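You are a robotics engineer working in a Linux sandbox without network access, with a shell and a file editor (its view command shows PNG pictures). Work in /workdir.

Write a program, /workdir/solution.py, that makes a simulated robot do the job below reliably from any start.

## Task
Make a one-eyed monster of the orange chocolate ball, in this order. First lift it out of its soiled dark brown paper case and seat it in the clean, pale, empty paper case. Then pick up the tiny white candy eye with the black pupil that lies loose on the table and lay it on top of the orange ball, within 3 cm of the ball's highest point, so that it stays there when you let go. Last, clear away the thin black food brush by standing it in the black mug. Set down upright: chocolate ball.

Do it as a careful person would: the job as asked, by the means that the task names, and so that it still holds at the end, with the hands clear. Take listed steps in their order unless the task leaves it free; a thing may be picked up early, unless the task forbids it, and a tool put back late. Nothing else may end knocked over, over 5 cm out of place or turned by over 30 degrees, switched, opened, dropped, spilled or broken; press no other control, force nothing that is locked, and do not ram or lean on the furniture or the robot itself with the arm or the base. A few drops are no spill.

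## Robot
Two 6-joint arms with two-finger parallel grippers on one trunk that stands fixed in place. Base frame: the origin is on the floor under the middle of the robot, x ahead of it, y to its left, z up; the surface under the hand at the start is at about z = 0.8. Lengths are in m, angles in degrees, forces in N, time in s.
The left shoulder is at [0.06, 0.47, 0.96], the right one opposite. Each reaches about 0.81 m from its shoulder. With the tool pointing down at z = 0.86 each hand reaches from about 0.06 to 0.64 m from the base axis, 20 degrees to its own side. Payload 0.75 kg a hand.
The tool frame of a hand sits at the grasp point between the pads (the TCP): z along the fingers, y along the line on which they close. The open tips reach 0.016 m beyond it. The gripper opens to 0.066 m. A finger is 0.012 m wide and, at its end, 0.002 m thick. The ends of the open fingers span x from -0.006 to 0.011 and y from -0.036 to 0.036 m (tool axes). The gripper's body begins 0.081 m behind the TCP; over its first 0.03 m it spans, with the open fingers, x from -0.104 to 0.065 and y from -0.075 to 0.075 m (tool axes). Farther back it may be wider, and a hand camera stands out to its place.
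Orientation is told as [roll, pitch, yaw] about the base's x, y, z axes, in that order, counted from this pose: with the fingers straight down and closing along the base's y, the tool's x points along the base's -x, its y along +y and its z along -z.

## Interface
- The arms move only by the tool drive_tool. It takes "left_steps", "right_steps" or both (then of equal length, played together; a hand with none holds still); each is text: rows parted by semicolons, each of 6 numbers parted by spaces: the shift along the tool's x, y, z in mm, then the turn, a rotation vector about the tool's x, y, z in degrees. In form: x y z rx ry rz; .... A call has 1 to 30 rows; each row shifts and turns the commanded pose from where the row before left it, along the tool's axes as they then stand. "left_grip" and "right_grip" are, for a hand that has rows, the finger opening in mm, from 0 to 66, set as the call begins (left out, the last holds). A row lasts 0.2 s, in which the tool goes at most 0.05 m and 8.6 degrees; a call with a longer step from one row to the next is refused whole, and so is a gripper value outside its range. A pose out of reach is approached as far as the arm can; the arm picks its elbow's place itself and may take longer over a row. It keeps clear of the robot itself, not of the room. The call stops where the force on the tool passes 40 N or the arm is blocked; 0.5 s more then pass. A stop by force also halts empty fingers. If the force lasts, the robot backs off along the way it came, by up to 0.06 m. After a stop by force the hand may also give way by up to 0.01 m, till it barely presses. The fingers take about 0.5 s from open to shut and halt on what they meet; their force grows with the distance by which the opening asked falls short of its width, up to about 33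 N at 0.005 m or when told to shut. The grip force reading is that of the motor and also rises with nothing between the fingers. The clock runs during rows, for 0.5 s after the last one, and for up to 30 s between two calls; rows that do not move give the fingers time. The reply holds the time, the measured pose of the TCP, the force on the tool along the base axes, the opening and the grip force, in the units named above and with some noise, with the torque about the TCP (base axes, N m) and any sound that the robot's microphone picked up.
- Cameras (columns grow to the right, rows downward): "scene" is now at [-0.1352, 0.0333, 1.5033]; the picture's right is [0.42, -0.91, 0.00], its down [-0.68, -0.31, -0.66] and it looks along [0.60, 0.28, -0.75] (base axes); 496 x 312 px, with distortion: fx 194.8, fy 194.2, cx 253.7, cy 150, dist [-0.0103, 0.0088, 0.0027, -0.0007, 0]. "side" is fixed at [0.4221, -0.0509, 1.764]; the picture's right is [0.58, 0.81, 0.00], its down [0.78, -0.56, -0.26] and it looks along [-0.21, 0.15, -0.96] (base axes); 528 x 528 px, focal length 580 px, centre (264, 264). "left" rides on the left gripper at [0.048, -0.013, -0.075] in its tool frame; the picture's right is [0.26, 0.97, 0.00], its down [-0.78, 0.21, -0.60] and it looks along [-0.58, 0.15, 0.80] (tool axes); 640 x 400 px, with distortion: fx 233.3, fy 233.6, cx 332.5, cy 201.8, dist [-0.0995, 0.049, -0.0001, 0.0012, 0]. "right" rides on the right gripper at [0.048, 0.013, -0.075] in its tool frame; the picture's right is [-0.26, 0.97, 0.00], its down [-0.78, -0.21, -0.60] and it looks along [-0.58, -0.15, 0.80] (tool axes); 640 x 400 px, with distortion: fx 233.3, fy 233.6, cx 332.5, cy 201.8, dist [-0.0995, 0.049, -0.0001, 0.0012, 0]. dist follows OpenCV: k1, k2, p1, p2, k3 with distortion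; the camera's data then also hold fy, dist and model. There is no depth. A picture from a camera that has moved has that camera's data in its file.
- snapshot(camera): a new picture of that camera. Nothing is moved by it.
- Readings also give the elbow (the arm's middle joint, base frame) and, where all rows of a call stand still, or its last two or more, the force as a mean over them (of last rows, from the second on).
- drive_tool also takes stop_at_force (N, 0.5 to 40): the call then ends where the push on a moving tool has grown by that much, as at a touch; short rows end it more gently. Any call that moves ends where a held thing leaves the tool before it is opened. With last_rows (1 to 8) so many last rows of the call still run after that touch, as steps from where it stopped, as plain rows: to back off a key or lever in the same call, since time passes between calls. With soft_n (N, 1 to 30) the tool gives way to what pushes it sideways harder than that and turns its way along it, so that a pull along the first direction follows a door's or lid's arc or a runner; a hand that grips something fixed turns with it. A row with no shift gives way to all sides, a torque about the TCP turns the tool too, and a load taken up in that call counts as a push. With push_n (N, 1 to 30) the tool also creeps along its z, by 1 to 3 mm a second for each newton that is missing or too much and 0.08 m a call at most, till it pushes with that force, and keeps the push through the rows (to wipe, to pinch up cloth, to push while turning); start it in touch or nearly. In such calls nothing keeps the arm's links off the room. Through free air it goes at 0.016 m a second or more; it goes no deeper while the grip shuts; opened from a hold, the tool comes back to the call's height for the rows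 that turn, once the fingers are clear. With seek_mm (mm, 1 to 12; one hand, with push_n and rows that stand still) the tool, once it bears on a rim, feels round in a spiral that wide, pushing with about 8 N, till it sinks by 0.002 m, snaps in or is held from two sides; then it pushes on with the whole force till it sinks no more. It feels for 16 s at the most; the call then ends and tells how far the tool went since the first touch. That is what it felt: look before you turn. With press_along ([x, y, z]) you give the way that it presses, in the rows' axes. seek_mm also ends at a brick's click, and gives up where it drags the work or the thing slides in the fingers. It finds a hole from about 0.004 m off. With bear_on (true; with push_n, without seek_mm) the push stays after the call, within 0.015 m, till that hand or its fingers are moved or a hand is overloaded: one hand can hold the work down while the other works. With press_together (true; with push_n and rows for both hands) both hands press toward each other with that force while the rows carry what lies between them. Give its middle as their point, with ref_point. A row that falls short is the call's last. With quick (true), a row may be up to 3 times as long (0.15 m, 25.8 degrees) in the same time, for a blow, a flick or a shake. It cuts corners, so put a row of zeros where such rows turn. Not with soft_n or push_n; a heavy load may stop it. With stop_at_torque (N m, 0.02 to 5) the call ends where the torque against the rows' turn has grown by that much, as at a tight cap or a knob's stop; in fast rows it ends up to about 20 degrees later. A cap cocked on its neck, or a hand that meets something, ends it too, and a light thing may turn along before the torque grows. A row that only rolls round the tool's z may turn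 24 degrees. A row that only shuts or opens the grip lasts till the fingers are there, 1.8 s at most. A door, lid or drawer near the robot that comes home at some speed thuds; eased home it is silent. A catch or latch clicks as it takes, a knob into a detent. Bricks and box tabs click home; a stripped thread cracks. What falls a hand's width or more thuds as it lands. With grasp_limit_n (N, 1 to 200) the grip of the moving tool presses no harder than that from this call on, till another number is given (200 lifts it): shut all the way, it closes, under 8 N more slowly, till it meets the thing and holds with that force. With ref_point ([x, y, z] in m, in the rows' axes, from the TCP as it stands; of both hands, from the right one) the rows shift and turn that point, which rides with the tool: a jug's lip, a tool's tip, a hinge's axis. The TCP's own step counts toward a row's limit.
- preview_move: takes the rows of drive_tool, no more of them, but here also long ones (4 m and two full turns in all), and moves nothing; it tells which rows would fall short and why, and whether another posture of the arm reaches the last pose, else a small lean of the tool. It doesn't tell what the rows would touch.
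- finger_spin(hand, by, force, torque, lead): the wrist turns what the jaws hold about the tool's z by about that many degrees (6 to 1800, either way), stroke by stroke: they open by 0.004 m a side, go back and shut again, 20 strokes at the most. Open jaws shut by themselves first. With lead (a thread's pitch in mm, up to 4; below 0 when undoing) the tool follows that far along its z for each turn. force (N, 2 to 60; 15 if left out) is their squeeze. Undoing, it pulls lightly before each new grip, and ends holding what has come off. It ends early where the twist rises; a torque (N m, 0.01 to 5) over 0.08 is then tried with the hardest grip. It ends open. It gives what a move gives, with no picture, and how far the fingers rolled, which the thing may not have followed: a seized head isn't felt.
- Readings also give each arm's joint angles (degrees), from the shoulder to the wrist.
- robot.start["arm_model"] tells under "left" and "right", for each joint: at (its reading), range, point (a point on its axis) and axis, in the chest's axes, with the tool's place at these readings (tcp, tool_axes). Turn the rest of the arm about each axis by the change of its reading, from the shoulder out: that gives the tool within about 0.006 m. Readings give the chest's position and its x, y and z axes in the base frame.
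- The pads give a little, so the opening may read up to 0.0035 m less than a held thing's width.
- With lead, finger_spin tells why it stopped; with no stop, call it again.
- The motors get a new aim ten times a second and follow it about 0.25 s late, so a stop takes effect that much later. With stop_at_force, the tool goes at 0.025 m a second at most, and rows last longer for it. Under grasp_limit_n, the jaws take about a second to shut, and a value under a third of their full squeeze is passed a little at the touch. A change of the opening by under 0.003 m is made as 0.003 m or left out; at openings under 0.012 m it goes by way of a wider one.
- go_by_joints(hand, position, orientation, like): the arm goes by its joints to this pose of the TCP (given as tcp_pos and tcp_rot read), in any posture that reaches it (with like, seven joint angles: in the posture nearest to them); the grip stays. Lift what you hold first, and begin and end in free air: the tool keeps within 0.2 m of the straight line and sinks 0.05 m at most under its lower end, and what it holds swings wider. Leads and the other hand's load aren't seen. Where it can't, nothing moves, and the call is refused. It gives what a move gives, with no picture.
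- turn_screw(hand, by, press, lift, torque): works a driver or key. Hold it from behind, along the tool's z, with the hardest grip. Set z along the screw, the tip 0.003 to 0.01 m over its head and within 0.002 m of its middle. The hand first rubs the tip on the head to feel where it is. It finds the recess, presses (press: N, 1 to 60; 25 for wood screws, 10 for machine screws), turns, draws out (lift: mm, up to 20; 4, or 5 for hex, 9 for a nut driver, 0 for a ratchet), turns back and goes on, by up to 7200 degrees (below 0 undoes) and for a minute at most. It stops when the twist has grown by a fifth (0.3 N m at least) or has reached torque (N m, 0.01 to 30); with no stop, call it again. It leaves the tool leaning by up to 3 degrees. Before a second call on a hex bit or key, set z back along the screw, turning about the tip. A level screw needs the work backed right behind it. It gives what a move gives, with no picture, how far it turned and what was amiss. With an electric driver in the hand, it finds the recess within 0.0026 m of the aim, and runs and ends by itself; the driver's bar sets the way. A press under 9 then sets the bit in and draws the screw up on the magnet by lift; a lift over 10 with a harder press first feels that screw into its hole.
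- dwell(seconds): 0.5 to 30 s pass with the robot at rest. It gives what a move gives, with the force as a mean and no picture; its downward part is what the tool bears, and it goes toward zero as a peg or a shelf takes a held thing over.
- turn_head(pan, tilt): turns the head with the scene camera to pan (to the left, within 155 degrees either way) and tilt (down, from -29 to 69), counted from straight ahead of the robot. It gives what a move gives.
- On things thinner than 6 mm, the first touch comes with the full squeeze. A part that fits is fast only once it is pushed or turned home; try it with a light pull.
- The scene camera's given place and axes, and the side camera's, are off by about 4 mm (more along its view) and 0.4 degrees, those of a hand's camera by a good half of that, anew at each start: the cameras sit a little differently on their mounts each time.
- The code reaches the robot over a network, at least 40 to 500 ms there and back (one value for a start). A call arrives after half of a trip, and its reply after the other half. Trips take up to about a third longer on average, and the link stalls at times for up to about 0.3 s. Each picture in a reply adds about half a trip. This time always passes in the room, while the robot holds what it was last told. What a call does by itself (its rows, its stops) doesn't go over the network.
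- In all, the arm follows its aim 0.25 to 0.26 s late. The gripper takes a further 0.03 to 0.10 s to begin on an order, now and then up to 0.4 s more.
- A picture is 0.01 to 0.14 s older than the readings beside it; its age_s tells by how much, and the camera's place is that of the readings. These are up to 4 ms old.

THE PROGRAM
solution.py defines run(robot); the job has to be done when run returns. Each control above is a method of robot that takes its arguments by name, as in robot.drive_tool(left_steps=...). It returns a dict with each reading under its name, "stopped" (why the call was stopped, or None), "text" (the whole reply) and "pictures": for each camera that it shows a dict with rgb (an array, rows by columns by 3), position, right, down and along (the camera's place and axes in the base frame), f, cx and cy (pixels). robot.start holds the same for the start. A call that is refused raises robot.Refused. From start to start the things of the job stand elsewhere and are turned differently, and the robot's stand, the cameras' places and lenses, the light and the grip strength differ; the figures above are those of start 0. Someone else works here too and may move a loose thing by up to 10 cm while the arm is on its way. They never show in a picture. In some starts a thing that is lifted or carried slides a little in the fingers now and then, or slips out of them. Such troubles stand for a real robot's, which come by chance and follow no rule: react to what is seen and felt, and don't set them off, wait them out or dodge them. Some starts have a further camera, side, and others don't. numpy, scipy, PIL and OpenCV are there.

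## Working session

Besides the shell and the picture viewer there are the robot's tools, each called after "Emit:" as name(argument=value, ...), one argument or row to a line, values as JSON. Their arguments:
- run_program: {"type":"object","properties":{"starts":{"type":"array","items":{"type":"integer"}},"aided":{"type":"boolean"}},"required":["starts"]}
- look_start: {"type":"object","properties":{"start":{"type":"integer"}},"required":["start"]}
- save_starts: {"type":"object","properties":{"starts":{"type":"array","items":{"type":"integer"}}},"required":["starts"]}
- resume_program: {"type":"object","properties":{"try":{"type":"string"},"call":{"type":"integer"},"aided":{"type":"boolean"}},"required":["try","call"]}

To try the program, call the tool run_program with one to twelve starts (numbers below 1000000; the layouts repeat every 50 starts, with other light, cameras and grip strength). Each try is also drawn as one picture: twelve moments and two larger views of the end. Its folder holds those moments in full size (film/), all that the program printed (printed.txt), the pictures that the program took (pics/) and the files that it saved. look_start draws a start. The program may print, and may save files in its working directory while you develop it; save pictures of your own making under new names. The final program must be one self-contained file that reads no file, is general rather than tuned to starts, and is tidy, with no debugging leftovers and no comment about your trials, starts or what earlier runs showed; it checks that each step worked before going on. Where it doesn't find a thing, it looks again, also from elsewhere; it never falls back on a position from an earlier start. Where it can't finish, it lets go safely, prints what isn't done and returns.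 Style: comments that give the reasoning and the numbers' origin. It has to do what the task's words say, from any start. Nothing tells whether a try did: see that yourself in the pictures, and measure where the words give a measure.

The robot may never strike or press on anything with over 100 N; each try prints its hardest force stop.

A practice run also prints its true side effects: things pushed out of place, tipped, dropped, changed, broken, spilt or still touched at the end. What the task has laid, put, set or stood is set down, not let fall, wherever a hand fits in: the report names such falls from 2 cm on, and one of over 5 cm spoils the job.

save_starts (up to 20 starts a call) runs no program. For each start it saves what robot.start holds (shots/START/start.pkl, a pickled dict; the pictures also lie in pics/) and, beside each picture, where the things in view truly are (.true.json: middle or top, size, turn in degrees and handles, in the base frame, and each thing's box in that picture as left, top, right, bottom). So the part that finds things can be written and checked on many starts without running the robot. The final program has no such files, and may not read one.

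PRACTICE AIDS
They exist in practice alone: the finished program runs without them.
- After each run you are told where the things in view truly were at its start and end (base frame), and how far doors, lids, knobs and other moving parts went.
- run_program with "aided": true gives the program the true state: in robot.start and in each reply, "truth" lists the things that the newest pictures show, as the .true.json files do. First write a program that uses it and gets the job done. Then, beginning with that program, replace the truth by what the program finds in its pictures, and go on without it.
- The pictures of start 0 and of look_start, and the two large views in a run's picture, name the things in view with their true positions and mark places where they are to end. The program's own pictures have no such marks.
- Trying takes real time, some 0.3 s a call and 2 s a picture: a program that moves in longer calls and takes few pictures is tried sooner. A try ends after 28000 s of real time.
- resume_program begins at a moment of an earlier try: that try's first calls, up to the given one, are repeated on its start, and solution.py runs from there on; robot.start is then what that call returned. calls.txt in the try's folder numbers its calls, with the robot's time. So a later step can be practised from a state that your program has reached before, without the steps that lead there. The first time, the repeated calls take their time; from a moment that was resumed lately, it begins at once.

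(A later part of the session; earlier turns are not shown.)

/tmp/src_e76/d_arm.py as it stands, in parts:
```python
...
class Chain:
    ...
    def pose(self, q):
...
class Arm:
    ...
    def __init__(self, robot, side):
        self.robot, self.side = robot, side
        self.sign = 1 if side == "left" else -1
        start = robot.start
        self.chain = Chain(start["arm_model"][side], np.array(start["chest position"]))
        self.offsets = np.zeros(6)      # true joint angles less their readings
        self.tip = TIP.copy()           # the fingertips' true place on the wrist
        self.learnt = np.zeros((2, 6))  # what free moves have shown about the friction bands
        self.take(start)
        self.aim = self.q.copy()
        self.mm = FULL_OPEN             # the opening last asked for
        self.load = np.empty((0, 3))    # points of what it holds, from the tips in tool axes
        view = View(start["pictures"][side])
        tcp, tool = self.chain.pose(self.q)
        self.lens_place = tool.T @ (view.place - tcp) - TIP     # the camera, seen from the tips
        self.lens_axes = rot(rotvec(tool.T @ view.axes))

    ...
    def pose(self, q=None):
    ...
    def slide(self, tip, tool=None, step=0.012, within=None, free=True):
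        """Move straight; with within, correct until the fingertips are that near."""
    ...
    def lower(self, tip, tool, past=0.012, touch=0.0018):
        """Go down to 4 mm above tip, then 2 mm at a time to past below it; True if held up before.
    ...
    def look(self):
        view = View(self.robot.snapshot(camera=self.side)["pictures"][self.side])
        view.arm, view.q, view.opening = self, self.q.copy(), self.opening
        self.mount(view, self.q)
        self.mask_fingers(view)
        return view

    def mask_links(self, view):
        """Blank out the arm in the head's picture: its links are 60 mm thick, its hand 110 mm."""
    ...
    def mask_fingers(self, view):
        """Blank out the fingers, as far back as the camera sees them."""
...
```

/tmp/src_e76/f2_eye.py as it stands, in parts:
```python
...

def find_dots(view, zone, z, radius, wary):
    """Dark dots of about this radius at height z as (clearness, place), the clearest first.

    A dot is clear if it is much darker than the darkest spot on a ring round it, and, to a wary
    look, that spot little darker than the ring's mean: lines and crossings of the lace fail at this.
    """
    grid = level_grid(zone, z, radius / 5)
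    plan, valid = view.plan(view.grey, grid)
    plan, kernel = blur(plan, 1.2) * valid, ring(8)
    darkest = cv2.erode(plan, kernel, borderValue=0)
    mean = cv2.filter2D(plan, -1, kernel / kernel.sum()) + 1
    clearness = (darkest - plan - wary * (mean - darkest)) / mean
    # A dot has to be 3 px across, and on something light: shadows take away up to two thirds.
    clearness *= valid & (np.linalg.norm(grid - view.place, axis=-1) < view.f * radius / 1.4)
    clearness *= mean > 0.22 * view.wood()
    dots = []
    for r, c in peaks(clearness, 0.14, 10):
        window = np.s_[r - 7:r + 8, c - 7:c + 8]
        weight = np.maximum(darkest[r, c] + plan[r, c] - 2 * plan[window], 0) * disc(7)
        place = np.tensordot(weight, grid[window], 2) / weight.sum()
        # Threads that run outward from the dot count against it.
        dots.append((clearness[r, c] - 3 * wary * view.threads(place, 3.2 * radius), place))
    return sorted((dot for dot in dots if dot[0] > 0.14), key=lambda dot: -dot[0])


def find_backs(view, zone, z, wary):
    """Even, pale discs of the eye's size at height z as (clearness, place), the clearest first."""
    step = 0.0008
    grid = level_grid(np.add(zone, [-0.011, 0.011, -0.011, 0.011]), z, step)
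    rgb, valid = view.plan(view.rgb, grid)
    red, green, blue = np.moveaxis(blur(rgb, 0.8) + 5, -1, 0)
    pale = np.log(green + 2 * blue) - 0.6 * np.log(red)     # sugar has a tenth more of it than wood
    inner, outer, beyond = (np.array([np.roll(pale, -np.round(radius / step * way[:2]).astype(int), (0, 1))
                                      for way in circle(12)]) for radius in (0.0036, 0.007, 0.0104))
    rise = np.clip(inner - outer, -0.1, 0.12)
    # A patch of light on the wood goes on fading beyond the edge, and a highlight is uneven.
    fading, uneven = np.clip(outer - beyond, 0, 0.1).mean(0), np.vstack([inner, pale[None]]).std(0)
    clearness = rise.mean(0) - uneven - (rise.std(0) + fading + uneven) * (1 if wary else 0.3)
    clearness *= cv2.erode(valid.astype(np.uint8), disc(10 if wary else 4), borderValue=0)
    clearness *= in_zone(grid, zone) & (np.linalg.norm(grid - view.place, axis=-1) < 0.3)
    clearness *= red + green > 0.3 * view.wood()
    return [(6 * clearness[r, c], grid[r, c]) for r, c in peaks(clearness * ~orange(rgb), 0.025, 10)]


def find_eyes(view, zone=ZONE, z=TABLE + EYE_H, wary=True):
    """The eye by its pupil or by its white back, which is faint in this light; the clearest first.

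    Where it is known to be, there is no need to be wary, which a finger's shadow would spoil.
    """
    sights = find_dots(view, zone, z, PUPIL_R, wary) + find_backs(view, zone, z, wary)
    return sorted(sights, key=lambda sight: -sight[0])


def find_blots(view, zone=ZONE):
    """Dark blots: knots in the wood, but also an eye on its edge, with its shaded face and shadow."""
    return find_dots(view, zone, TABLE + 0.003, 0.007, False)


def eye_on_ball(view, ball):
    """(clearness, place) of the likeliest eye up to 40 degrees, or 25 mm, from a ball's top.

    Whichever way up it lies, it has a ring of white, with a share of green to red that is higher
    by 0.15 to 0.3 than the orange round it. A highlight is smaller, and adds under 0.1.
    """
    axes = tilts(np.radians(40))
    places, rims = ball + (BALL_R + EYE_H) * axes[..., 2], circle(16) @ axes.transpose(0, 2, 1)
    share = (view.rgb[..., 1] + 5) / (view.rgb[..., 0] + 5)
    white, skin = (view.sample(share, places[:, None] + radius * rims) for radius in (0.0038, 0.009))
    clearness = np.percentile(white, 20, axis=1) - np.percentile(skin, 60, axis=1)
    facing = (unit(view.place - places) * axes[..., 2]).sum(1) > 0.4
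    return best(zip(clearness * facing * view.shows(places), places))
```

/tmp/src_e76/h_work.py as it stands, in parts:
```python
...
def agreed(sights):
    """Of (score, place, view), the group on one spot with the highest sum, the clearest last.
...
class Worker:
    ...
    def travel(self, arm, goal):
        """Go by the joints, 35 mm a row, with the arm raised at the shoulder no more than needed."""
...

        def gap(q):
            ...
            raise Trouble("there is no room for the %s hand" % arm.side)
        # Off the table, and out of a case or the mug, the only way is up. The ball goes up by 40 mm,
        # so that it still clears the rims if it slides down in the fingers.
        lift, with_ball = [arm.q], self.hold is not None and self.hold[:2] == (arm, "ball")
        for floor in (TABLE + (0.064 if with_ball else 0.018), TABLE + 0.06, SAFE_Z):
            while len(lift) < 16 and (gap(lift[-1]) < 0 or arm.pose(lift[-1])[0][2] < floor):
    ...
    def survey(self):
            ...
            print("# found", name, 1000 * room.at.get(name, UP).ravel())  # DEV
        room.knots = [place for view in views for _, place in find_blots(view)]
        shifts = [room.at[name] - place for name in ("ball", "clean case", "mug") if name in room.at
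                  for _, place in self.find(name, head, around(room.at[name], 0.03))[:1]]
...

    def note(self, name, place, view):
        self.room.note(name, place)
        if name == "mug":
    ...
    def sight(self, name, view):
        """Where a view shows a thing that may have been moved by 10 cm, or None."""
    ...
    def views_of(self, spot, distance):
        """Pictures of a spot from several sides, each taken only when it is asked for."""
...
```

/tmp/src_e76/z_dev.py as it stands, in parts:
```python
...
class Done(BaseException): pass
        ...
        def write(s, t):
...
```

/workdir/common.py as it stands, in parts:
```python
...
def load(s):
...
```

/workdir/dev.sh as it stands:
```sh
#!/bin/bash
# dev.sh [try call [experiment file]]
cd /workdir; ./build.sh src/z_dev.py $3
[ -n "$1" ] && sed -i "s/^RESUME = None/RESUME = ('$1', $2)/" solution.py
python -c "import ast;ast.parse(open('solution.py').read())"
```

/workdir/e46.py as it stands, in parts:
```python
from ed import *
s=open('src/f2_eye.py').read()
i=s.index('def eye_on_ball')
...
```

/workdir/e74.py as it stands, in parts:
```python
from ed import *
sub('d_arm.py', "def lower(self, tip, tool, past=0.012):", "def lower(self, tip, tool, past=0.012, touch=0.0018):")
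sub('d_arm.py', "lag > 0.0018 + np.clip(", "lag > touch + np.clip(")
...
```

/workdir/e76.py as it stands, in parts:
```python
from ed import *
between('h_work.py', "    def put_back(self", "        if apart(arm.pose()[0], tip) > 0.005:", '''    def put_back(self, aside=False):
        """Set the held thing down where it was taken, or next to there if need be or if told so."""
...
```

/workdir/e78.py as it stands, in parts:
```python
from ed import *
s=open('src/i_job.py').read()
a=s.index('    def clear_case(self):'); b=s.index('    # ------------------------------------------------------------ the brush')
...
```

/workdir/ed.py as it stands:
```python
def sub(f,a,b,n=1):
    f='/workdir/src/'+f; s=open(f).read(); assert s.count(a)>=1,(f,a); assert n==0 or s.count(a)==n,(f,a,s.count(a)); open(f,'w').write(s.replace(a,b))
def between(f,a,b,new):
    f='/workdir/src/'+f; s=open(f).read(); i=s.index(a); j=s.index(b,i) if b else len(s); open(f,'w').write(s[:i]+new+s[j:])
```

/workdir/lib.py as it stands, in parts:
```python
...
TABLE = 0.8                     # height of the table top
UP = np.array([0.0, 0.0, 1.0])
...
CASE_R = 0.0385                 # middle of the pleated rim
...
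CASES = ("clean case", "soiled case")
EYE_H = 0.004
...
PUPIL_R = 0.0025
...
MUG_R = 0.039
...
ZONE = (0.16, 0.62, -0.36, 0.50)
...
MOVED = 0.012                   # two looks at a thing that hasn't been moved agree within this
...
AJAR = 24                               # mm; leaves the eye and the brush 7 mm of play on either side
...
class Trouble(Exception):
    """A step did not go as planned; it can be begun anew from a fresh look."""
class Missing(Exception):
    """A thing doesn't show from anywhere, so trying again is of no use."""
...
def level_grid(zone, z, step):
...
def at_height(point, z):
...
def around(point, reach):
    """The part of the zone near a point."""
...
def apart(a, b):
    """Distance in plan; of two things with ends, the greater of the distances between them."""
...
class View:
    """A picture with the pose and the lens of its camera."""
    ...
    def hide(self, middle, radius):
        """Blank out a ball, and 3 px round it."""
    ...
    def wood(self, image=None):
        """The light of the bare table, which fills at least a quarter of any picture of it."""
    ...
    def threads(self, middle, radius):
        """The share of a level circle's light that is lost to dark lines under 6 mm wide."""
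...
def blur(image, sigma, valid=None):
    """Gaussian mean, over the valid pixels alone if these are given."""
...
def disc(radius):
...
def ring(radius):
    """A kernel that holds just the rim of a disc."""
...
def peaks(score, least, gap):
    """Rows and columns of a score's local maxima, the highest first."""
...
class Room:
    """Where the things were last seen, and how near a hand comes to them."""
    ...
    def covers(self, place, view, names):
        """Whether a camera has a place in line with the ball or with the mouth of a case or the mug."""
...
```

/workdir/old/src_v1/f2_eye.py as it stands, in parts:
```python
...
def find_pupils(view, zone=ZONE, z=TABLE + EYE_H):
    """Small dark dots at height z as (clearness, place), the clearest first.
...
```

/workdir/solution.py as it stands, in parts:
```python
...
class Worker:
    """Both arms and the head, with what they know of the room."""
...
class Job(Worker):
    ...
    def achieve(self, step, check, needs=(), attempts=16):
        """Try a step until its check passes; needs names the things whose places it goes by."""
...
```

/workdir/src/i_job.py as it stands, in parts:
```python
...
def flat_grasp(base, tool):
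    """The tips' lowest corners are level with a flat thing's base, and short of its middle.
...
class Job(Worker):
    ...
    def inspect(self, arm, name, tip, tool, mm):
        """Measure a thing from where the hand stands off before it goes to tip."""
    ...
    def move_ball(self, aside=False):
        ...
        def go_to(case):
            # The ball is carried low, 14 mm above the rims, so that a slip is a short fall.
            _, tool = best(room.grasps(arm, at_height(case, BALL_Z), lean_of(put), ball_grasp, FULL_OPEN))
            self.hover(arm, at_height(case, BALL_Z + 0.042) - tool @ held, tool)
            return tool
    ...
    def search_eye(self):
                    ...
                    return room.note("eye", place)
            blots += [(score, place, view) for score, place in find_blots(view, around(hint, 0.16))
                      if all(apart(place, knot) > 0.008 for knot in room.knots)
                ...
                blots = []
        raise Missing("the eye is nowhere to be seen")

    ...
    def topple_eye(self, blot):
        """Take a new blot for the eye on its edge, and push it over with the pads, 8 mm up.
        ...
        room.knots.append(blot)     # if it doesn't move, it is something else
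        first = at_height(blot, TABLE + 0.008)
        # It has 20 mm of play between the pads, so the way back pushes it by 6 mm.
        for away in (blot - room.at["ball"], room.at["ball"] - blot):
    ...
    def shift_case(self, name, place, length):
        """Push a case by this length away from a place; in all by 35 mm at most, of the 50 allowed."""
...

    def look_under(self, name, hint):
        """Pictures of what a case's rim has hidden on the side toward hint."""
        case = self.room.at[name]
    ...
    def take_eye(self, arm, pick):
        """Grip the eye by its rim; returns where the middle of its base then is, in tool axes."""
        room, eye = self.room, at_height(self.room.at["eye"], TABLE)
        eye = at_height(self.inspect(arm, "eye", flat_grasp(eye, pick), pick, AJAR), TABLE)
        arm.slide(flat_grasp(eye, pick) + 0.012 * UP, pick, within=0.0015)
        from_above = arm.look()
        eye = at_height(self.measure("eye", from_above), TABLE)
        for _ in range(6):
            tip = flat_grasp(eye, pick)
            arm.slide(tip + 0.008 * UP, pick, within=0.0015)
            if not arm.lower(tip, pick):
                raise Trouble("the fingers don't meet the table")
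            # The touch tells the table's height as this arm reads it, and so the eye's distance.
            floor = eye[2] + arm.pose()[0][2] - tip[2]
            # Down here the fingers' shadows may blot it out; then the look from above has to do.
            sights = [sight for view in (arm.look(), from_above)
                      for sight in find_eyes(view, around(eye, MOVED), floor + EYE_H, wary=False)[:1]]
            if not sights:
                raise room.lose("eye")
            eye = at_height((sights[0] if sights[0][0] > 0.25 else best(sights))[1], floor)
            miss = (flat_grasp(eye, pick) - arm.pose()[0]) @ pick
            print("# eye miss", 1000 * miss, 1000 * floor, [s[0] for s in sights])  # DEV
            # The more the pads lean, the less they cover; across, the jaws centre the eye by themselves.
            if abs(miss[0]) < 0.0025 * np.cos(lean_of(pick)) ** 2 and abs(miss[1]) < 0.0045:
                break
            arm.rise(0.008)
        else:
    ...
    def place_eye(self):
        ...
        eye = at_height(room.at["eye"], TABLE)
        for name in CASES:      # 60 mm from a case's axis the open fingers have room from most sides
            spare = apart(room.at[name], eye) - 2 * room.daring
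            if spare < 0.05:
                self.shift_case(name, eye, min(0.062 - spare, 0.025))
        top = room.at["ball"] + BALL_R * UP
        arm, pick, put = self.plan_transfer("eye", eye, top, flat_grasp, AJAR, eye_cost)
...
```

```bash
cd /workdir && cat > e79.py <<'EOF'
from ed import *
# the pupil finder, now for pupils alone
s=open('src/f2_eye.py').read()
a=s.index('def find_dots'); b=s.index('def find_backs')
s=s[:a]+'''def find_pupils(view, zone, z, wary):
    """Dark dots of the pupil's size at height z as (clearness, place), the clearest first.

    A dot is clear if it is much darker than the darkest spot on a ring round it, and, to a wary
    look, that spot little darker than the ring's mean: lines and crossings of the lace fail at this.
    """
    grid = level_grid(zone, z, PUPIL_R / 5)
    plan, valid = view.plan(view.grey, grid)
    plan, kernel = blur(plan, 1.2) * valid, ring(8)
    darkest = cv2.erode(plan, kernel, borderValue=0)
    mean = cv2.filter2D(plan, -1, kernel / kernel.sum()) + 1
    clearness = (darkest - plan - wary * (mean - darkest)) / mean
    # A dot has to be 3 px across, and on something light: shadows take away up to two thirds.
    clearness *= valid & (np.linalg.norm(grid - view.place, axis=-1) < view.f * PUPIL_R / 1.4)
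    clearness *= mean > 0.22 * view.wood()
    dots = []
    for r, c in peaks(clearness, 0.14, 10):
        window = np.s_[r - 7:r + 8, c - 7:c + 8]
        weight = np.maximum(darkest[r, c] + plan[r, c] - 2 * plan[window], 0) * disc(7)
        place = np.tensordot(weight, grid[window], 2) / weight.sum()
        # Threads that run outward from the dot count against it.
        dots.append((clearness[r, c] - 3 * wary * view.threads(place, 0.008), place))
    return sorted((dot for dot in dots if dot[0] > 0.14), key=lambda dot: -dot[0])


'''+s[b:]
s=s.replace('find_dots(view, zone, z, PUPIL_R, wary)','find_pupils(view, zone, z, wary)')
a=s.index('def find_blots'); b=s.index('def eye_on_ball')
s=s[:a]+'''def find_blots(view, zone):
    """Small dark blots as (clearness, place): knots in the wood, but also an eye on its edge.

    The light has to curve up in every direction, which it doesn't at a line or at a shadow's edge.
    The eye's shaded face gives 0.04 to 0.12, the wood's grain under 0.02.
    """
    grid, size = level_grid(zone, TABLE + EYE_H, 0.001), 2.3
    plan, valid = view.plan(view.grey, grid)
    (xx, xy), (_, yy) = map(np.gradient, np.gradient(blur(np.log(plan), size)))
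    clearness = size ** 2 * (xx + yy - np.hypot(xx - yy, 2 * xy)) / 2
    clearness *= cv2.erode(valid.astype(np.uint8), disc(4), borderValue=0)
    clearness *= (np.linalg.norm(grid - view.place, axis=-1) < 0.32) & (plan > 0.25 * view.wood())
    return [(clearness[r, c], grid[r, c]) for r, c in peaks(clearness, 0.03, 10)
            if view.threads(grid[r, c], 0.012) < 0.03]


'''+s[b:]
open('src/f2_eye.py','w').write(s)

sub('d_arm.py','''        self.load = np.empty((0, 3))    # points''','''        self.view = None                # its latest picture
        self.load = np.empty((0, 3))    # points''')
sub('d_arm.py','''        self.mask_fingers(view)
        return view
''','''        self.mask_fingers(view)
        self.view = view
        return view
''')
sub('h_work.py','''        room.knots = [place for view in views for _, place in find_blots(view)]
''','''        room.knots = [place for view in views for _, place in self.new_blots(view)
                      if apart(place, room.at.get("eye", UP)) > MOVED]
''')
sub('h_work.py','''    def note(self, name, place, view):
''','''    def new_blots(self, view, zone=ZONE):
        """The blots on the table itself that aren't known yet."""
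        room = self.room
        for name in set(CASES) & set(room.at):
            view.hide(room.at[name], CASE_R)
        return [(score, place) for score, place in find_blots(view, zone)
                if place[0] > room.front and not room.covers(place, view, ["mug"])
                and all(apart(place, knot) > 0.008 for knot in room.knots)]

    def note(self, name, place, view):
''')
s=open('src/i_job.py').read()
a=s.index('            blots += [(score, place, view) for score, place in find_blots'); b=s.index('        raise Missing("the eye is nowhere')
s=s[:a]+'''            blots += [(score, place, view) for score, place in self.new_blots(view)]
            print("# blots", [(score, 1000 * place[:2]) for score, place, v in blots if v is view])  # DEV
            if len(agreed(blots)) >= 2:
                blot = agreed(blots)[-1][1]
                blots = [sight for sight in blots if apart(sight[1], blot) > MOVED]
                close = [place for other in self.views_of(blot, 0.18)
                         for _, place in self.new_blots(other, around(blot, MOVED))[:1]]
                print("# close", 1000 * blot, 1000 * np.array(close).ravel())  # DEV
                if len(close) >= 2:
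                    self.topple_eye(np.mean(close, 0))
'''+s[b:]
open('src/i_job.py','w').write(s)
sub('i_job.py','''        first = at_height(blot, TABLE + 0.008)
''','''        self.make_room(blot)
        first = at_height(blot, TABLE + 0.008)
''')
sub('i_job.py','''        for name in CASES:      # 60 mm from a case's axis the open fingers have room from most sides
            spare = apart(room.at[name], eye) - 2 * room.daring
            if spare < 0.05:
                self.shift_case(name, eye, min(0.062 - spare, 0.025))
''','''        self.make_room(eye)
''')
sub('i_job.py','''    def look_under(self, name, hint):
''','''    def make_room(self, eye):
        for name in CASES:      # 60 mm from a case's axis the open fingers have room from most sides
            spare = apart(self.room.at[name], eye) - 2 * self.room.daring
            if spare < 0.05:
                self.shift_case(name, eye, min(0.062 - spare, 0.025))

    def look_under(self, name, hint):
''')
s=open('src/i_job.py').read()
a=s.index('        room, eye = self.room, at_height(self.room.at["eye"], TABLE)\n        eye = at_height(self.inspect'); b=s.index('            # The more the pads lean')
s=s[:a]+'''        room, eye = self.room, at_height(self.room.at["eye"], TABLE)
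        eye = at_height(self.inspect(arm, "eye", flat_grasp(eye, pick), pick, AJAR), TABLE)
        views = [arm.view]

        def look_again(floor):
            """The fingers' shadows may blot it out or mimic it; then an earlier look has to do."""
            views.insert(0, arm.look())
            places = (place for view in views
                      for score, place in find_eyes(view, around(eye, MOVED), floor + EYE_H, wary=False)
                      if score > 0.17 + 20 * apart(place, eye))
            return at_height(next(places, eye), floor)

        arm.slide(flat_grasp(eye, pick) + 0.012 * UP, pick, within=0.0015)
        eye = look_again(TABLE)
        for _ in range(6):
            tip = flat_grasp(eye, pick)
            arm.slide(tip + 0.008 * UP, pick, within=0.0015)
            if not arm.lower(tip, pick):
                raise Trouble("the fingers don't meet the table")
            # The touch tells the table's height as this arm reads it, and so the eye's distance.
            eye = look_again(eye[2] + arm.pose()[0][2] - tip[2])
            miss = (flat_grasp(eye, pick) - arm.pose()[0]) @ pick
            print("# eye miss", 1000 * miss, 1000 * eye[2], [[round(float(s), 2) for s, _ in find_eyes(v, around(eye, MOVED), eye[2] + EYE_H, wary=False)[:1]] for v in views])  # DEV
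'''+s[b:]
open('src/i_job.py','w').write(s)
EOF
python e79.py && ./dev.sh 050_start31 457 && sed -n '/def take_eye/,/def place_eye/p' src/i_job.py
```

```text
    def take_eye(self, arm, pick):
        """Grip the eye by its rim; returns where the middle of its base then is, in tool axes."""
        room, eye = self.room, at_height(self.room.at["eye"], TABLE)
        eye = at_height(self.inspect(arm, "eye", flat_grasp(eye, pick), pick, AJAR), TABLE)
        views = [arm.view]

        def look_again(floor):
            """The fingers' shadows may blot it out or mimic it; then an earlier look has to do."""
            views.insert(0, arm.look())
            places = (place for view in views
                      for score, place in find_eyes(view, around(eye, MOVED), floor + EYE_H, wary=False)
                      if score > 0.17 + 20 * apart(place, eye))
            return at_height(next(places, eye), floor)

        arm.slide(flat_grasp(eye, pick) + 0.012 * UP, pick, within=0.0015)
        eye = look_again(TABLE)
        for _ in range(6):
            tip = flat_grasp(eye, pick)
            arm.slide(tip + 0.008 * UP, pick, within=0.0015)
            if not arm.lower(tip, pick):
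                raise Trouble("the fingers don't meet the table")
            # The touch tells the table's height as this arm reads it, and so the eye's distance.
            eye = look_again(eye[2] + arm.pose()[0][2] - tip[2])
            miss = (flat_grasp(eye, pick) - arm.pose()[0]) @ pick
            print("# eye miss", 1000 * miss, 1000 * eye[2], [[round(float(s), 2) for s, _ in find_eyes(v, around(eye, MOVED), eye[2] + EYE_H, wary=False)[:1]] for v in views])  # DEV
            # The more the pads lean, the less they cover; across, the jaws centre the eye by themselves.
            if abs(miss[0]) < 0.0025 * np.cos(lean_of(pick)) ** 2 and abs(miss[1]) < 0.0045:
                break
            arm.rise(0.008)
        else:
            raise Trouble("the fingers don't come down on either side of the eye")
        held = (eye - arm.pose()[0]) @ arm.pose()[1] * [1, 0, 1]
        # The pads give 1.4 mm. A narrower hold is up on the eye's dome, and would soon slip off it.
        self.pick_up(arm, "eye", EYE_SQUEEZE, (0.0086 - 0.002 * room.whim, 0.012), held[None])
        return held

    def place_eye(self):
```

```bash
cd /workdir && ls runs/050_start31 | head; cat build.sh; cp -r src /tmp/src_e79; rm -rf /tmp/w && mkdir /tmp/w && cp -r /tmp/src_e76 /tmp/w/src && cp ed.py e78.py /tmp/w/ && cd /tmp/w && python e78.py && cat src/[a-i]*.py > /workdir/old50.py && cd /workdir && cat > x8.py <<'EOF'


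import old50
_new = {k: getattr(Job, k) for k in ('search_eye', 'take_eye', 'clear_case')}
import types
for _k in _new:
    _f = getattr(old50.Job, _k)
    _g = dict(globals()); _g['find_blots'] = old50.find_blots
    setattr(Job, _k, types.FunctionType(_f.__code__, _g, _k, _f.__defaults__))
_survey = Worker.survey
def _survey2(self):
    _survey(self); self.true_knots = list(self.room.knots); self.room.knots = self.room.knots + self.old_knots
_nb = Worker.new_blots
def _nb2(self, view, zone=ZONE):
    if not self.surveyed:
        self.old_knots = getattr(self, 'old_knots', []) + [p for _, p in old50.find_blots(view)]
    return _nb(self, view, zone)
Worker.survey, Worker.new_blots = _survey2, _nb2
def EXP(job):
    for k, f in _new.items(): setattr(Job, k, f)
    job.room.knots = job.true_knots
    print(len(job.room.knots), 'knots')
    print(job.achieve(job.place_eye, job.eye_is_on_ball, ("mug", "ball")))
EOF
sed -i '1a import sys; sys.path.insert(0, "/workdir")' x8.py; ./dev.sh 050_start31 456 x8.py; tail -5 solution.py
```

```text
calls.txt
film
film.png
log.pkl
out.txt
pics
printed.txt
solution.py
#!/bin/bash
# usage: build.sh [extra dev files]
cd /workdir
cat $(ls src/[a-y]_*.py src/[a-y][0-9]_*.py | LC_ALL=C sort) > lib.py
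[ "$1" = lib ] || cat lib.py "$@" > solution.py
def EXP(job):
    for k, f in _new.items(): setattr(Job, k, f)
    job.room.knots = job.true_knots
    print(len(job.room.knots), 'knots')
    print(job.achieve(job.place_eye, job.eye_is_on_ball, ("mug", "ball")))
```

Emit:
resume_program(
  try="050_start31",
  call=456,
  aided=true,
)

```text
start 31: the program ran to its end; ended at 1252 s after 148 calls; force stops 0; side effects: none; picture: runs/051_start31/film.png
truly, at the start (base frame, m): chocolate bomb middle [0.43, -0.14, 0.833], turned -90.0 degrees; paper case middle [0.408, 0.101, 0.814], turned 28.0 degrees; candy eye middle [0.461, -0.073, 0.802], turned 107.0 degrees; food brush middle [0.315, 0.003, 0.803], turned 177.0 degrees; mug middle [0.392, 0.231, 0.847], turned -177.0 degrees; soiled paper case middle [0.43, -0.14, 0.814], turned -90.0 degrees
truly, at the end (base frame, m): chocolate bomb middle [0.378, 0.119, 0.833], turned -32.0 degrees; paper case middle [0.379, 0.12, 0.814], turned 39.0 degrees; candy eye middle [0.378, 0.119, 0.867], turned 119.0 degrees; food brush middle [0.315, 0.003, 0.803], turned 177.0 degrees; mug middle [0.392, 0.231, 0.847], turned -177.0 degrees; skeleton hand ornament middle [0.648, 0.167, 0.821], turned -90.0 degrees; left eye of the bomb middle [0.662, 0.012, 0.867], turned -79.0 degrees; right eye of the bomb middle [0.67, -0.004, 0.866], turned -116.0 degrees; chocolate bomb with eyes middle [0.668, 0.006, 0.834], turned -90.0 degrees; soiled paper case middle [0.437, -0.165, 0.814], turned -81.0 degrees; paper case of the bomb with eyes middle [0.668, 0.002, 0.815], turned -70.0 degrees; left table drawer middle [0.471, 0.32, 0.683], slid to 0.0 (shut 0.0, open 0.36); round piping nozzle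 middle [0.522, -0.444, 0.814], turned -4.0 degrees; round-tip piping bag middle [0.519, -0.538, 0.82]; small bowl middle [0.717, -0.056, 0.82], turned -90.0 degrees; grass piping nozzle middle [0.601, -0.444, 0.814], turned -177.0 degrees
truly, parts that move: left table drawer slides from 0 (shut) to 360 (open) mm: 0 at the start, 0 to 0 on the way, 0 at the end; right table drawer slides from 0 (shut) to 360 (open) mm: 0 at the start, 0 to 0 on the way, 0 at the end; remote on button slides from 0 (shut) to 2 (open) mm: -0 at the start, -0 to -0 on the way, -0 at the end; remote off button slides from 0 (shut) to 2 (open) mm: -0 at the start, -0 to -0 on the way, -0 at the end; dial turns from 0 (shut) to 355 (open) degrees: 0 at the start, 0 to 0 on the way, 0 at the end
 88 Trouble: the right arm was stopped: stopped in row 16 (right hand): the held thing left the tool; the commanded pose is now the measured one
219 Giving up: the eye is nowhere to be seen
395 Trouble: the eye isn't where it was
415 Trouble: the eye isn't where it was
456 12 knots
470 Trouble: there is no room for the left hand
604 True
```

```bash
cd /workdir && awk '$1>=456' runs/051_start31/out.txt | cut -c1-150 | grep -v 'mug\|blots \[\]\|touch' | head -50; python - <<'EOF'
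import pickle
start,log=pickle.load(open('/workdir/runs/051_start31/log.pkl','rb'))
last={}
for n,(nm,kw,r) in enumerate(log,1):
    if not isinstance(r,dict): continue
    for t in r.get('truth',[]):
        if t['name'] in ('chocolate bomb with eyes','skeleton hand ornament','soiled paper case','paper case') or (t['name']=='candy eye' and n>456):
            c=t['centre']
            if t['name'] in last and max(abs(a-b) for a,b in zip(c,last[t['name']][1]))>0.002: print(t['name'],last[t['name']],'->',n,c,t['tilt'])
            if t['name'] not in last or max(abs(a-b) for a,b in zip(c,last[t['name']][1]))>0.002: last[t['name']]=(n,c)
            else: last[t['name']]=(n,last[t['name']][1])
EOF
```

```text
456 12 knots
458 # sight ball [array([-0.13, -0.08, -0.16]), array([-0.15, -0.08,  0.01]), array([-0.15, -0.09,  0.05])]
458 # eye on ball 0.030726522 [-2.95  1.95 35.83]
460 # sight ball [array([ 1.26, -1.12, -2.49]), array([ 1.29, -1.15, -2.49]), array([ 1.3 , -1.16, -2.49])]
460 # eye on ball 0.041912645 [-4.96 -1.07 35.64]
462 # sight ball [array([-0.76,  0.68,  0.  ]), array([-0.76,  0.68,  0.  ]), array([-0.76,  0.68,  0.  ])]
462 # eye on ball 0.03621739 [ 3.07 -7.07 35.17]
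464 # blots [(np.float32(0.037017226), array([396., 198.]))]
466 # blots [(np.float32(0.032763295), array([363., 235.])), (np.float32(0.03264107), array([405., 196.])), (np.float32(0.031428777), array([349., 284
470 Trouble: there is no room for the left hand
475 # sight ball [array([0.01, 1.2 , 0.77]), array([0.01, 1.2 , 0.75]), array([0.01, 1.2 , 0.76])]
475 # eye on ball 0.02967614 [-8.85 -7.   34.18]
477 # sight ball [array([-0.52, -0.44,  1.84]), array([-0.61, -0.35,  2.04]), array([-0.65, -0.32,  2.12])]
477 # eye on ball 0.031360775 [-11.65  -9.83  32.61]
479 # sight ball [array([ 0.69, -0.97, -1.31]), array([ 0.7 , -0.97, -1.43]), array([ 0.69, -0.96, -1.44])]
479 # eye on ball 0.028388202 [ -1.87 -16.55  31.92]
483 # blots [(np.float32(0.05090057), array([353., 239.])), (np.float32(0.047058497), array([382., 308.])), (np.float32(0.03610964), array([405., 196.
485 # blots [(np.float32(0.0480735), array([414., 196.]))]
491 # close [414. 196. 804.] [413. 196. 804.]
495 # blots [(np.float32(0.10265558), array([343., 221.])), (np.float32(0.049323995), array([395., 215.])), (np.float32(0.039353073), array([352., 147
497 # blots [(np.float32(0.048386283), array([571., 119.]))]
501 # blots [(np.float32(0.072829105), array([360., 227.])), (np.float32(0.051637854), array([354., 155.]))]
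507 # blots [(np.float32(0.084364474), array([613., 149.]))]
509 # blots [(np.float32(0.047987588), array([ 542., -104.]))]
513 # blots [(np.float32(0.065267816), array([349., 148.]))]
522 # close [349. 148. 804.] []
524 # blots [(np.float32(0.03858618), array([353., 217.])), (np.float32(0.03540692), array([345., 189.])), (np.float32(0.030422213), array([413., 268.
533 # close [343. 221. 804.] [351. 224. 804. 351. 229. 804.]
535 # blots [(np.float32(0.03428878), array([514., 334.]))]
537 # blots [(np.float32(0.07037563), array([611., 117.]))]
541 # blots [(np.float32(0.08345375), array([ 546., -105.])), (np.float32(0.039180007), array([ 551., -118.]))]
548 # close [ 546. -105.  804.] []
556 # blots [(np.float32(0.038900994), array([ 532., -315.]))]
564 # search eye [np.float32(0.44252264), array([ 553., -107.,  804.])]
564 # plan eye right 20.0 0.3869779532468327 30 10
567 # sight ball [array([-0.02,  4.2 , -1.71]), array([ 0.02,  4.22, -1.74]), array([-0.02,  4.2 , -1.72])]
570 # sight ball [array([0.02, 0.1 , 1.01]), array([-0.  ,  0.07,  1.03]), array([-0.  ,  0.08,  1.03])]
572 # sight eye [array([ 1. , -0.6,  0. ])]
585 # eye miss [ 3.   -0.2  -1.09] 802.7203249521195 [[0.27], [0.41], [0.61]]
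592 # eye miss [ 0.49  0.89 -0.18] 802.5096102342411 [[0.31], [0.22], [0.42], [0.59]]
594 # grip eye 0.0096 13.3
594 # low route 18
596 # sight ball [array([-0.27, -0.16,  0.26]), array([-0.26, -0.18,  0.24]), array([-0.26, -0.18,  0.24])]
599 # over ball [-0.71 -0.36 -0.59] False
604 # sight ball [array([ 0.34, -2.87, -0.16]), array([ 0.34, -2.87, -0.17]), array([ 0.34, -2.87, -0.17])]
604 # eye on ball 0.30828407 [-0.94  0.94 35.98]
604 True
paper case (179, [0.408, 0.101, 0.814]) -> 179 [0.835, -0.49, 0.818] 0
paper case (179, [0.835, -0.49, 0.818]) -> 180 [0.407, 0.101, 0.814] 0
paper case (180, [0.407, 0.101, 0.814]) -> 180 [0.835, -0.49, 0.818] 0
paper case (180, [0.835, -0.49, 0.818]) -> 181 [0.407, 0.101, 0.814] 0
paper case (187, [0.407, 0.101, 0.814]) -> 188 [0.398, 0.125, 0.814] 0
soiled paper case (207, [0.43, -0.14, 0.814]) -> 208 [0.437, -0.165, 0.814] 0
paper case (229, [0.398, 0.125, 0.814]) -> 230 [0.398, 0.124, 0.816] 4
paper case (232, [0.398, 0.124, 0.816]) -> 233 [0.398, 0.124, 0.814] 0
paper case (284, [0.398, 0.124, 0.814]) -> 285 [0.394, 0.123, 0.816] 6
paper case (286, [0.394, 0.123, 0.816]) -> 287 [0.393, 0.123, 0.814] 0
paper case (300, [0.393, 0.123, 0.814]) -> 301 [0.382, 0.125, 0.815] 0
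paper case (316, [0.382, 0.125, 0.815]) -> 317 [0.375, 0.126, 0.815] 1
paper case (318, [0.375, 0.126, 0.815]) -> 319 [0.377, 0.124, 0.814] 0
paper case (335, [0.377, 0.124, 0.814]) -> 336 [0.379, 0.12, 0.814] 0
chocolate bomb with eyes (369, [0.661, 0.003, 0.833]) -> 370 [0.664, 0.003, 0.833] 0
chocolate bomb with eyes (577, [0.664, 0.003, 0.833]) -> 578 [0.666, 0.004, 0.834] 0
chocolate bomb with eyes (593, [0.666, 0.004, 0.834]) -> 594 [0.668, 0.006, 0.833] 0
candy eye (594, [0.553, -0.111, 0.802]) -> 595 [0.379, 0.118, 0.868] 171
candy eye (596, [0.379, 0.118, 0.868]) -> 597 [0.378, 0.119, 0.87] 170
candy eye (598, [0.378, 0.119, 0.87]) -> 599 [0.378, 0.119, 0.868] 170
```

```bash
cd /workdir && cat > e80.py <<'EOF'
from ed import *
sub('h_work.py','''        for name in set(CASES) & set(room.at):
            view.hide(room.at[name], CASE_R)
        return [(score, place) for score, place in find_blots(view, zone)
                if place[0] > room.front and not room.covers(place, view, ["mug"])
                and all(apart(place, knot) > 0.008 for knot in room.knots)]
''','''        for name in {"mug", *CASES} & set(room.at):
            for z in np.arange(room.at[name][2], TABLE + 0.01, -0.02):
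                view.hide(at_height(room.at[name], z), MUG_R + 0.003 * (name == "mug"))
        return [(score, place) for score, place in find_blots(view, zone)
                if place[0] > room.front and all(apart(place, knot) > 0.008 for knot in room.knots)]
''')
sub('h_work.py','''The ball goes up by 40 mm,
        # so that it still clears the rims if it slides down in the fingers.''','''The ball goes up by 50 mm,
        # so that it still clears the rims if it slides down in the fingers.''')
sub('h_work.py','(0.064 if with_ball','(0.072 if with_ball')
sub('i_job.py','''            # The ball is carried low, 14 mm above the rims, so that a slip is a short fall.
''','''            # 22 mm above the rims a slip is a short fall, and the ball has room to slide in the fingers.
''')
sub('i_job.py','BALL_Z + 0.042','BALL_Z + 0.050')
EOF
python e80.py; grep -n "0\.045" src/*.py | cut -c1-150; cat x3.py
```

```text
src/d_arm.py:153:            parts = int(max(np.linalg.norm(end - tcp) / 0.045,
src/f3_case.py:117:    wall = np.vstack([0.031 * heading(facing) + UP * z for z in (0.008, 0.025, 0.045)])
src/g_room.py:21:    return [(place, tool) for place in (far, (far + tip) / 2, tip, tip + 0.045 * UP)]
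src/h_work.py:248:            arm.rise(0.045)
src/h_work.py:278:                arm.rise(0.045)
src/h_work.py:296:            poses = [(hold.tip + shift + z * UP, hold.tool) for z in (0, 0.045)]
src/h_work.py:304:            arm.rise(max(tip[2] + 0.045 - arm.pose()[0][2], 0))
src/h_work.py:305:            self.hover(arm, tip + 0.045 * UP, hold.tool)
src/h_work.py:329:                arm.rise(0.045)
src/i_job.py:85:                self.hover(hold.arm, hold.tip + 0.045 * UP, hold.tool)
src/i_job.py:274:        arm.rise(0.045)
src/i_job.py:482:        arm.rise(0.045)


# test hook: the first DROPS carries let the eye fall on purpose
_carry = Job.carry_low
def _drop(self, arm, tip, tool):
    k = self.__dict__.setdefault('drops', 0)
    if k >= 4:
        return _carry(self, arm, tip, tool)
    self.drops += 1
    rng = np.random.default_rng(int(abs(tip[0] * 1e6)) + k)
    way = unit(at_height(arm.pose()[0] - tip, 0)) @ rot(UP * rng.uniform(-0.6, 0.6))
    self.hover(arm, tip + rng.uniform(0.02, 0.06) * way + 0.004 * UP, tool)
    arm.grip(24); arm.grip(0)
    raise Trouble('TEST drop')
Job.carry_low = _drop
```

```bash
cd /workdir && sed -i '296s/0\.045/0.05/;304s/0\.045/0.05/;305s/0\.045/0.05/' src/h_work.py && sed -i 's/if k >= 4:/if k >= 2:/' x3.py && ./build.sh src/z_dev.py x3.py && python -c "import ast;ast.parse(open('solution.py').read())" && grep -n "^RESUME" solution.py && cat > t85.py <<'EOF'
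import pickle,sys
from lib import *
np.set_printoptions(precision=1,suppress=True,linewidth=200)
P,at,front,handle=pickle.load(open('/tmp/v_050_start31.pkl','rb'))
w=Worker.__new__(Worker); w.room=Room(); w.room.at=dict(at); w.room.front=front
V=[]
for p in P:
    v=View(p); v.free=p['free'].copy(); V.append(v)
w.room.at['clean case']=np.array([.408,.101,.829])
w.room.knots=[q for v in V[:14] for s,q in w.new_blots(v)]
w.room.at['clean case']=np.array([.3776,.1181,.829])
B=[(s,q,k) for k,v in enumerate(V[14:]) for s,q in w.new_blots(v)]
print(len(w.room.knots),len(B))
while B:
    g=agreed(B)
    if len(g)>=2: print(len(g),1000*np.mean([q for _,q,_ in g],0)[:2],[round(float(s),3) for s,_,_ in g],[k for *_,k in g])
    B=[b for b in B if not any(b is x for x in g)]
EOF
python t85.py
```

```text
2228:RESUME = None
13 60
9 [336.4  52.8] [0.032, 0.033, 0.034, 0.035, 0.044, 0.052, 0.082, 0.097, 0.124] [6, 4, 1, 3, 5, 0, 2, 8, 7]
2 [ 510. -102.] [0.086, 0.114] [8, 7]
2 [606.5 116.5] [0.061, 0.075] [47, 29]
2 [369.   71.5] [0.063, 0.067] [22, 19]
2 [599. 168.] [0.035, 0.086] [33, 23]
2 [294.  -35.5] [0.056, 0.058] [5, 2]
2 [351.5 149.5] [0.05, 0.055] [17, 26]
3 [342. 285.] [0.03, 0.03, 0.041] [14, 48, 11]
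2 [323.5 -47. ] [0.038, 0.046] [0, 0]
2 [ 533.  -314.5] [0.039, 0.042] [37, 34]
```

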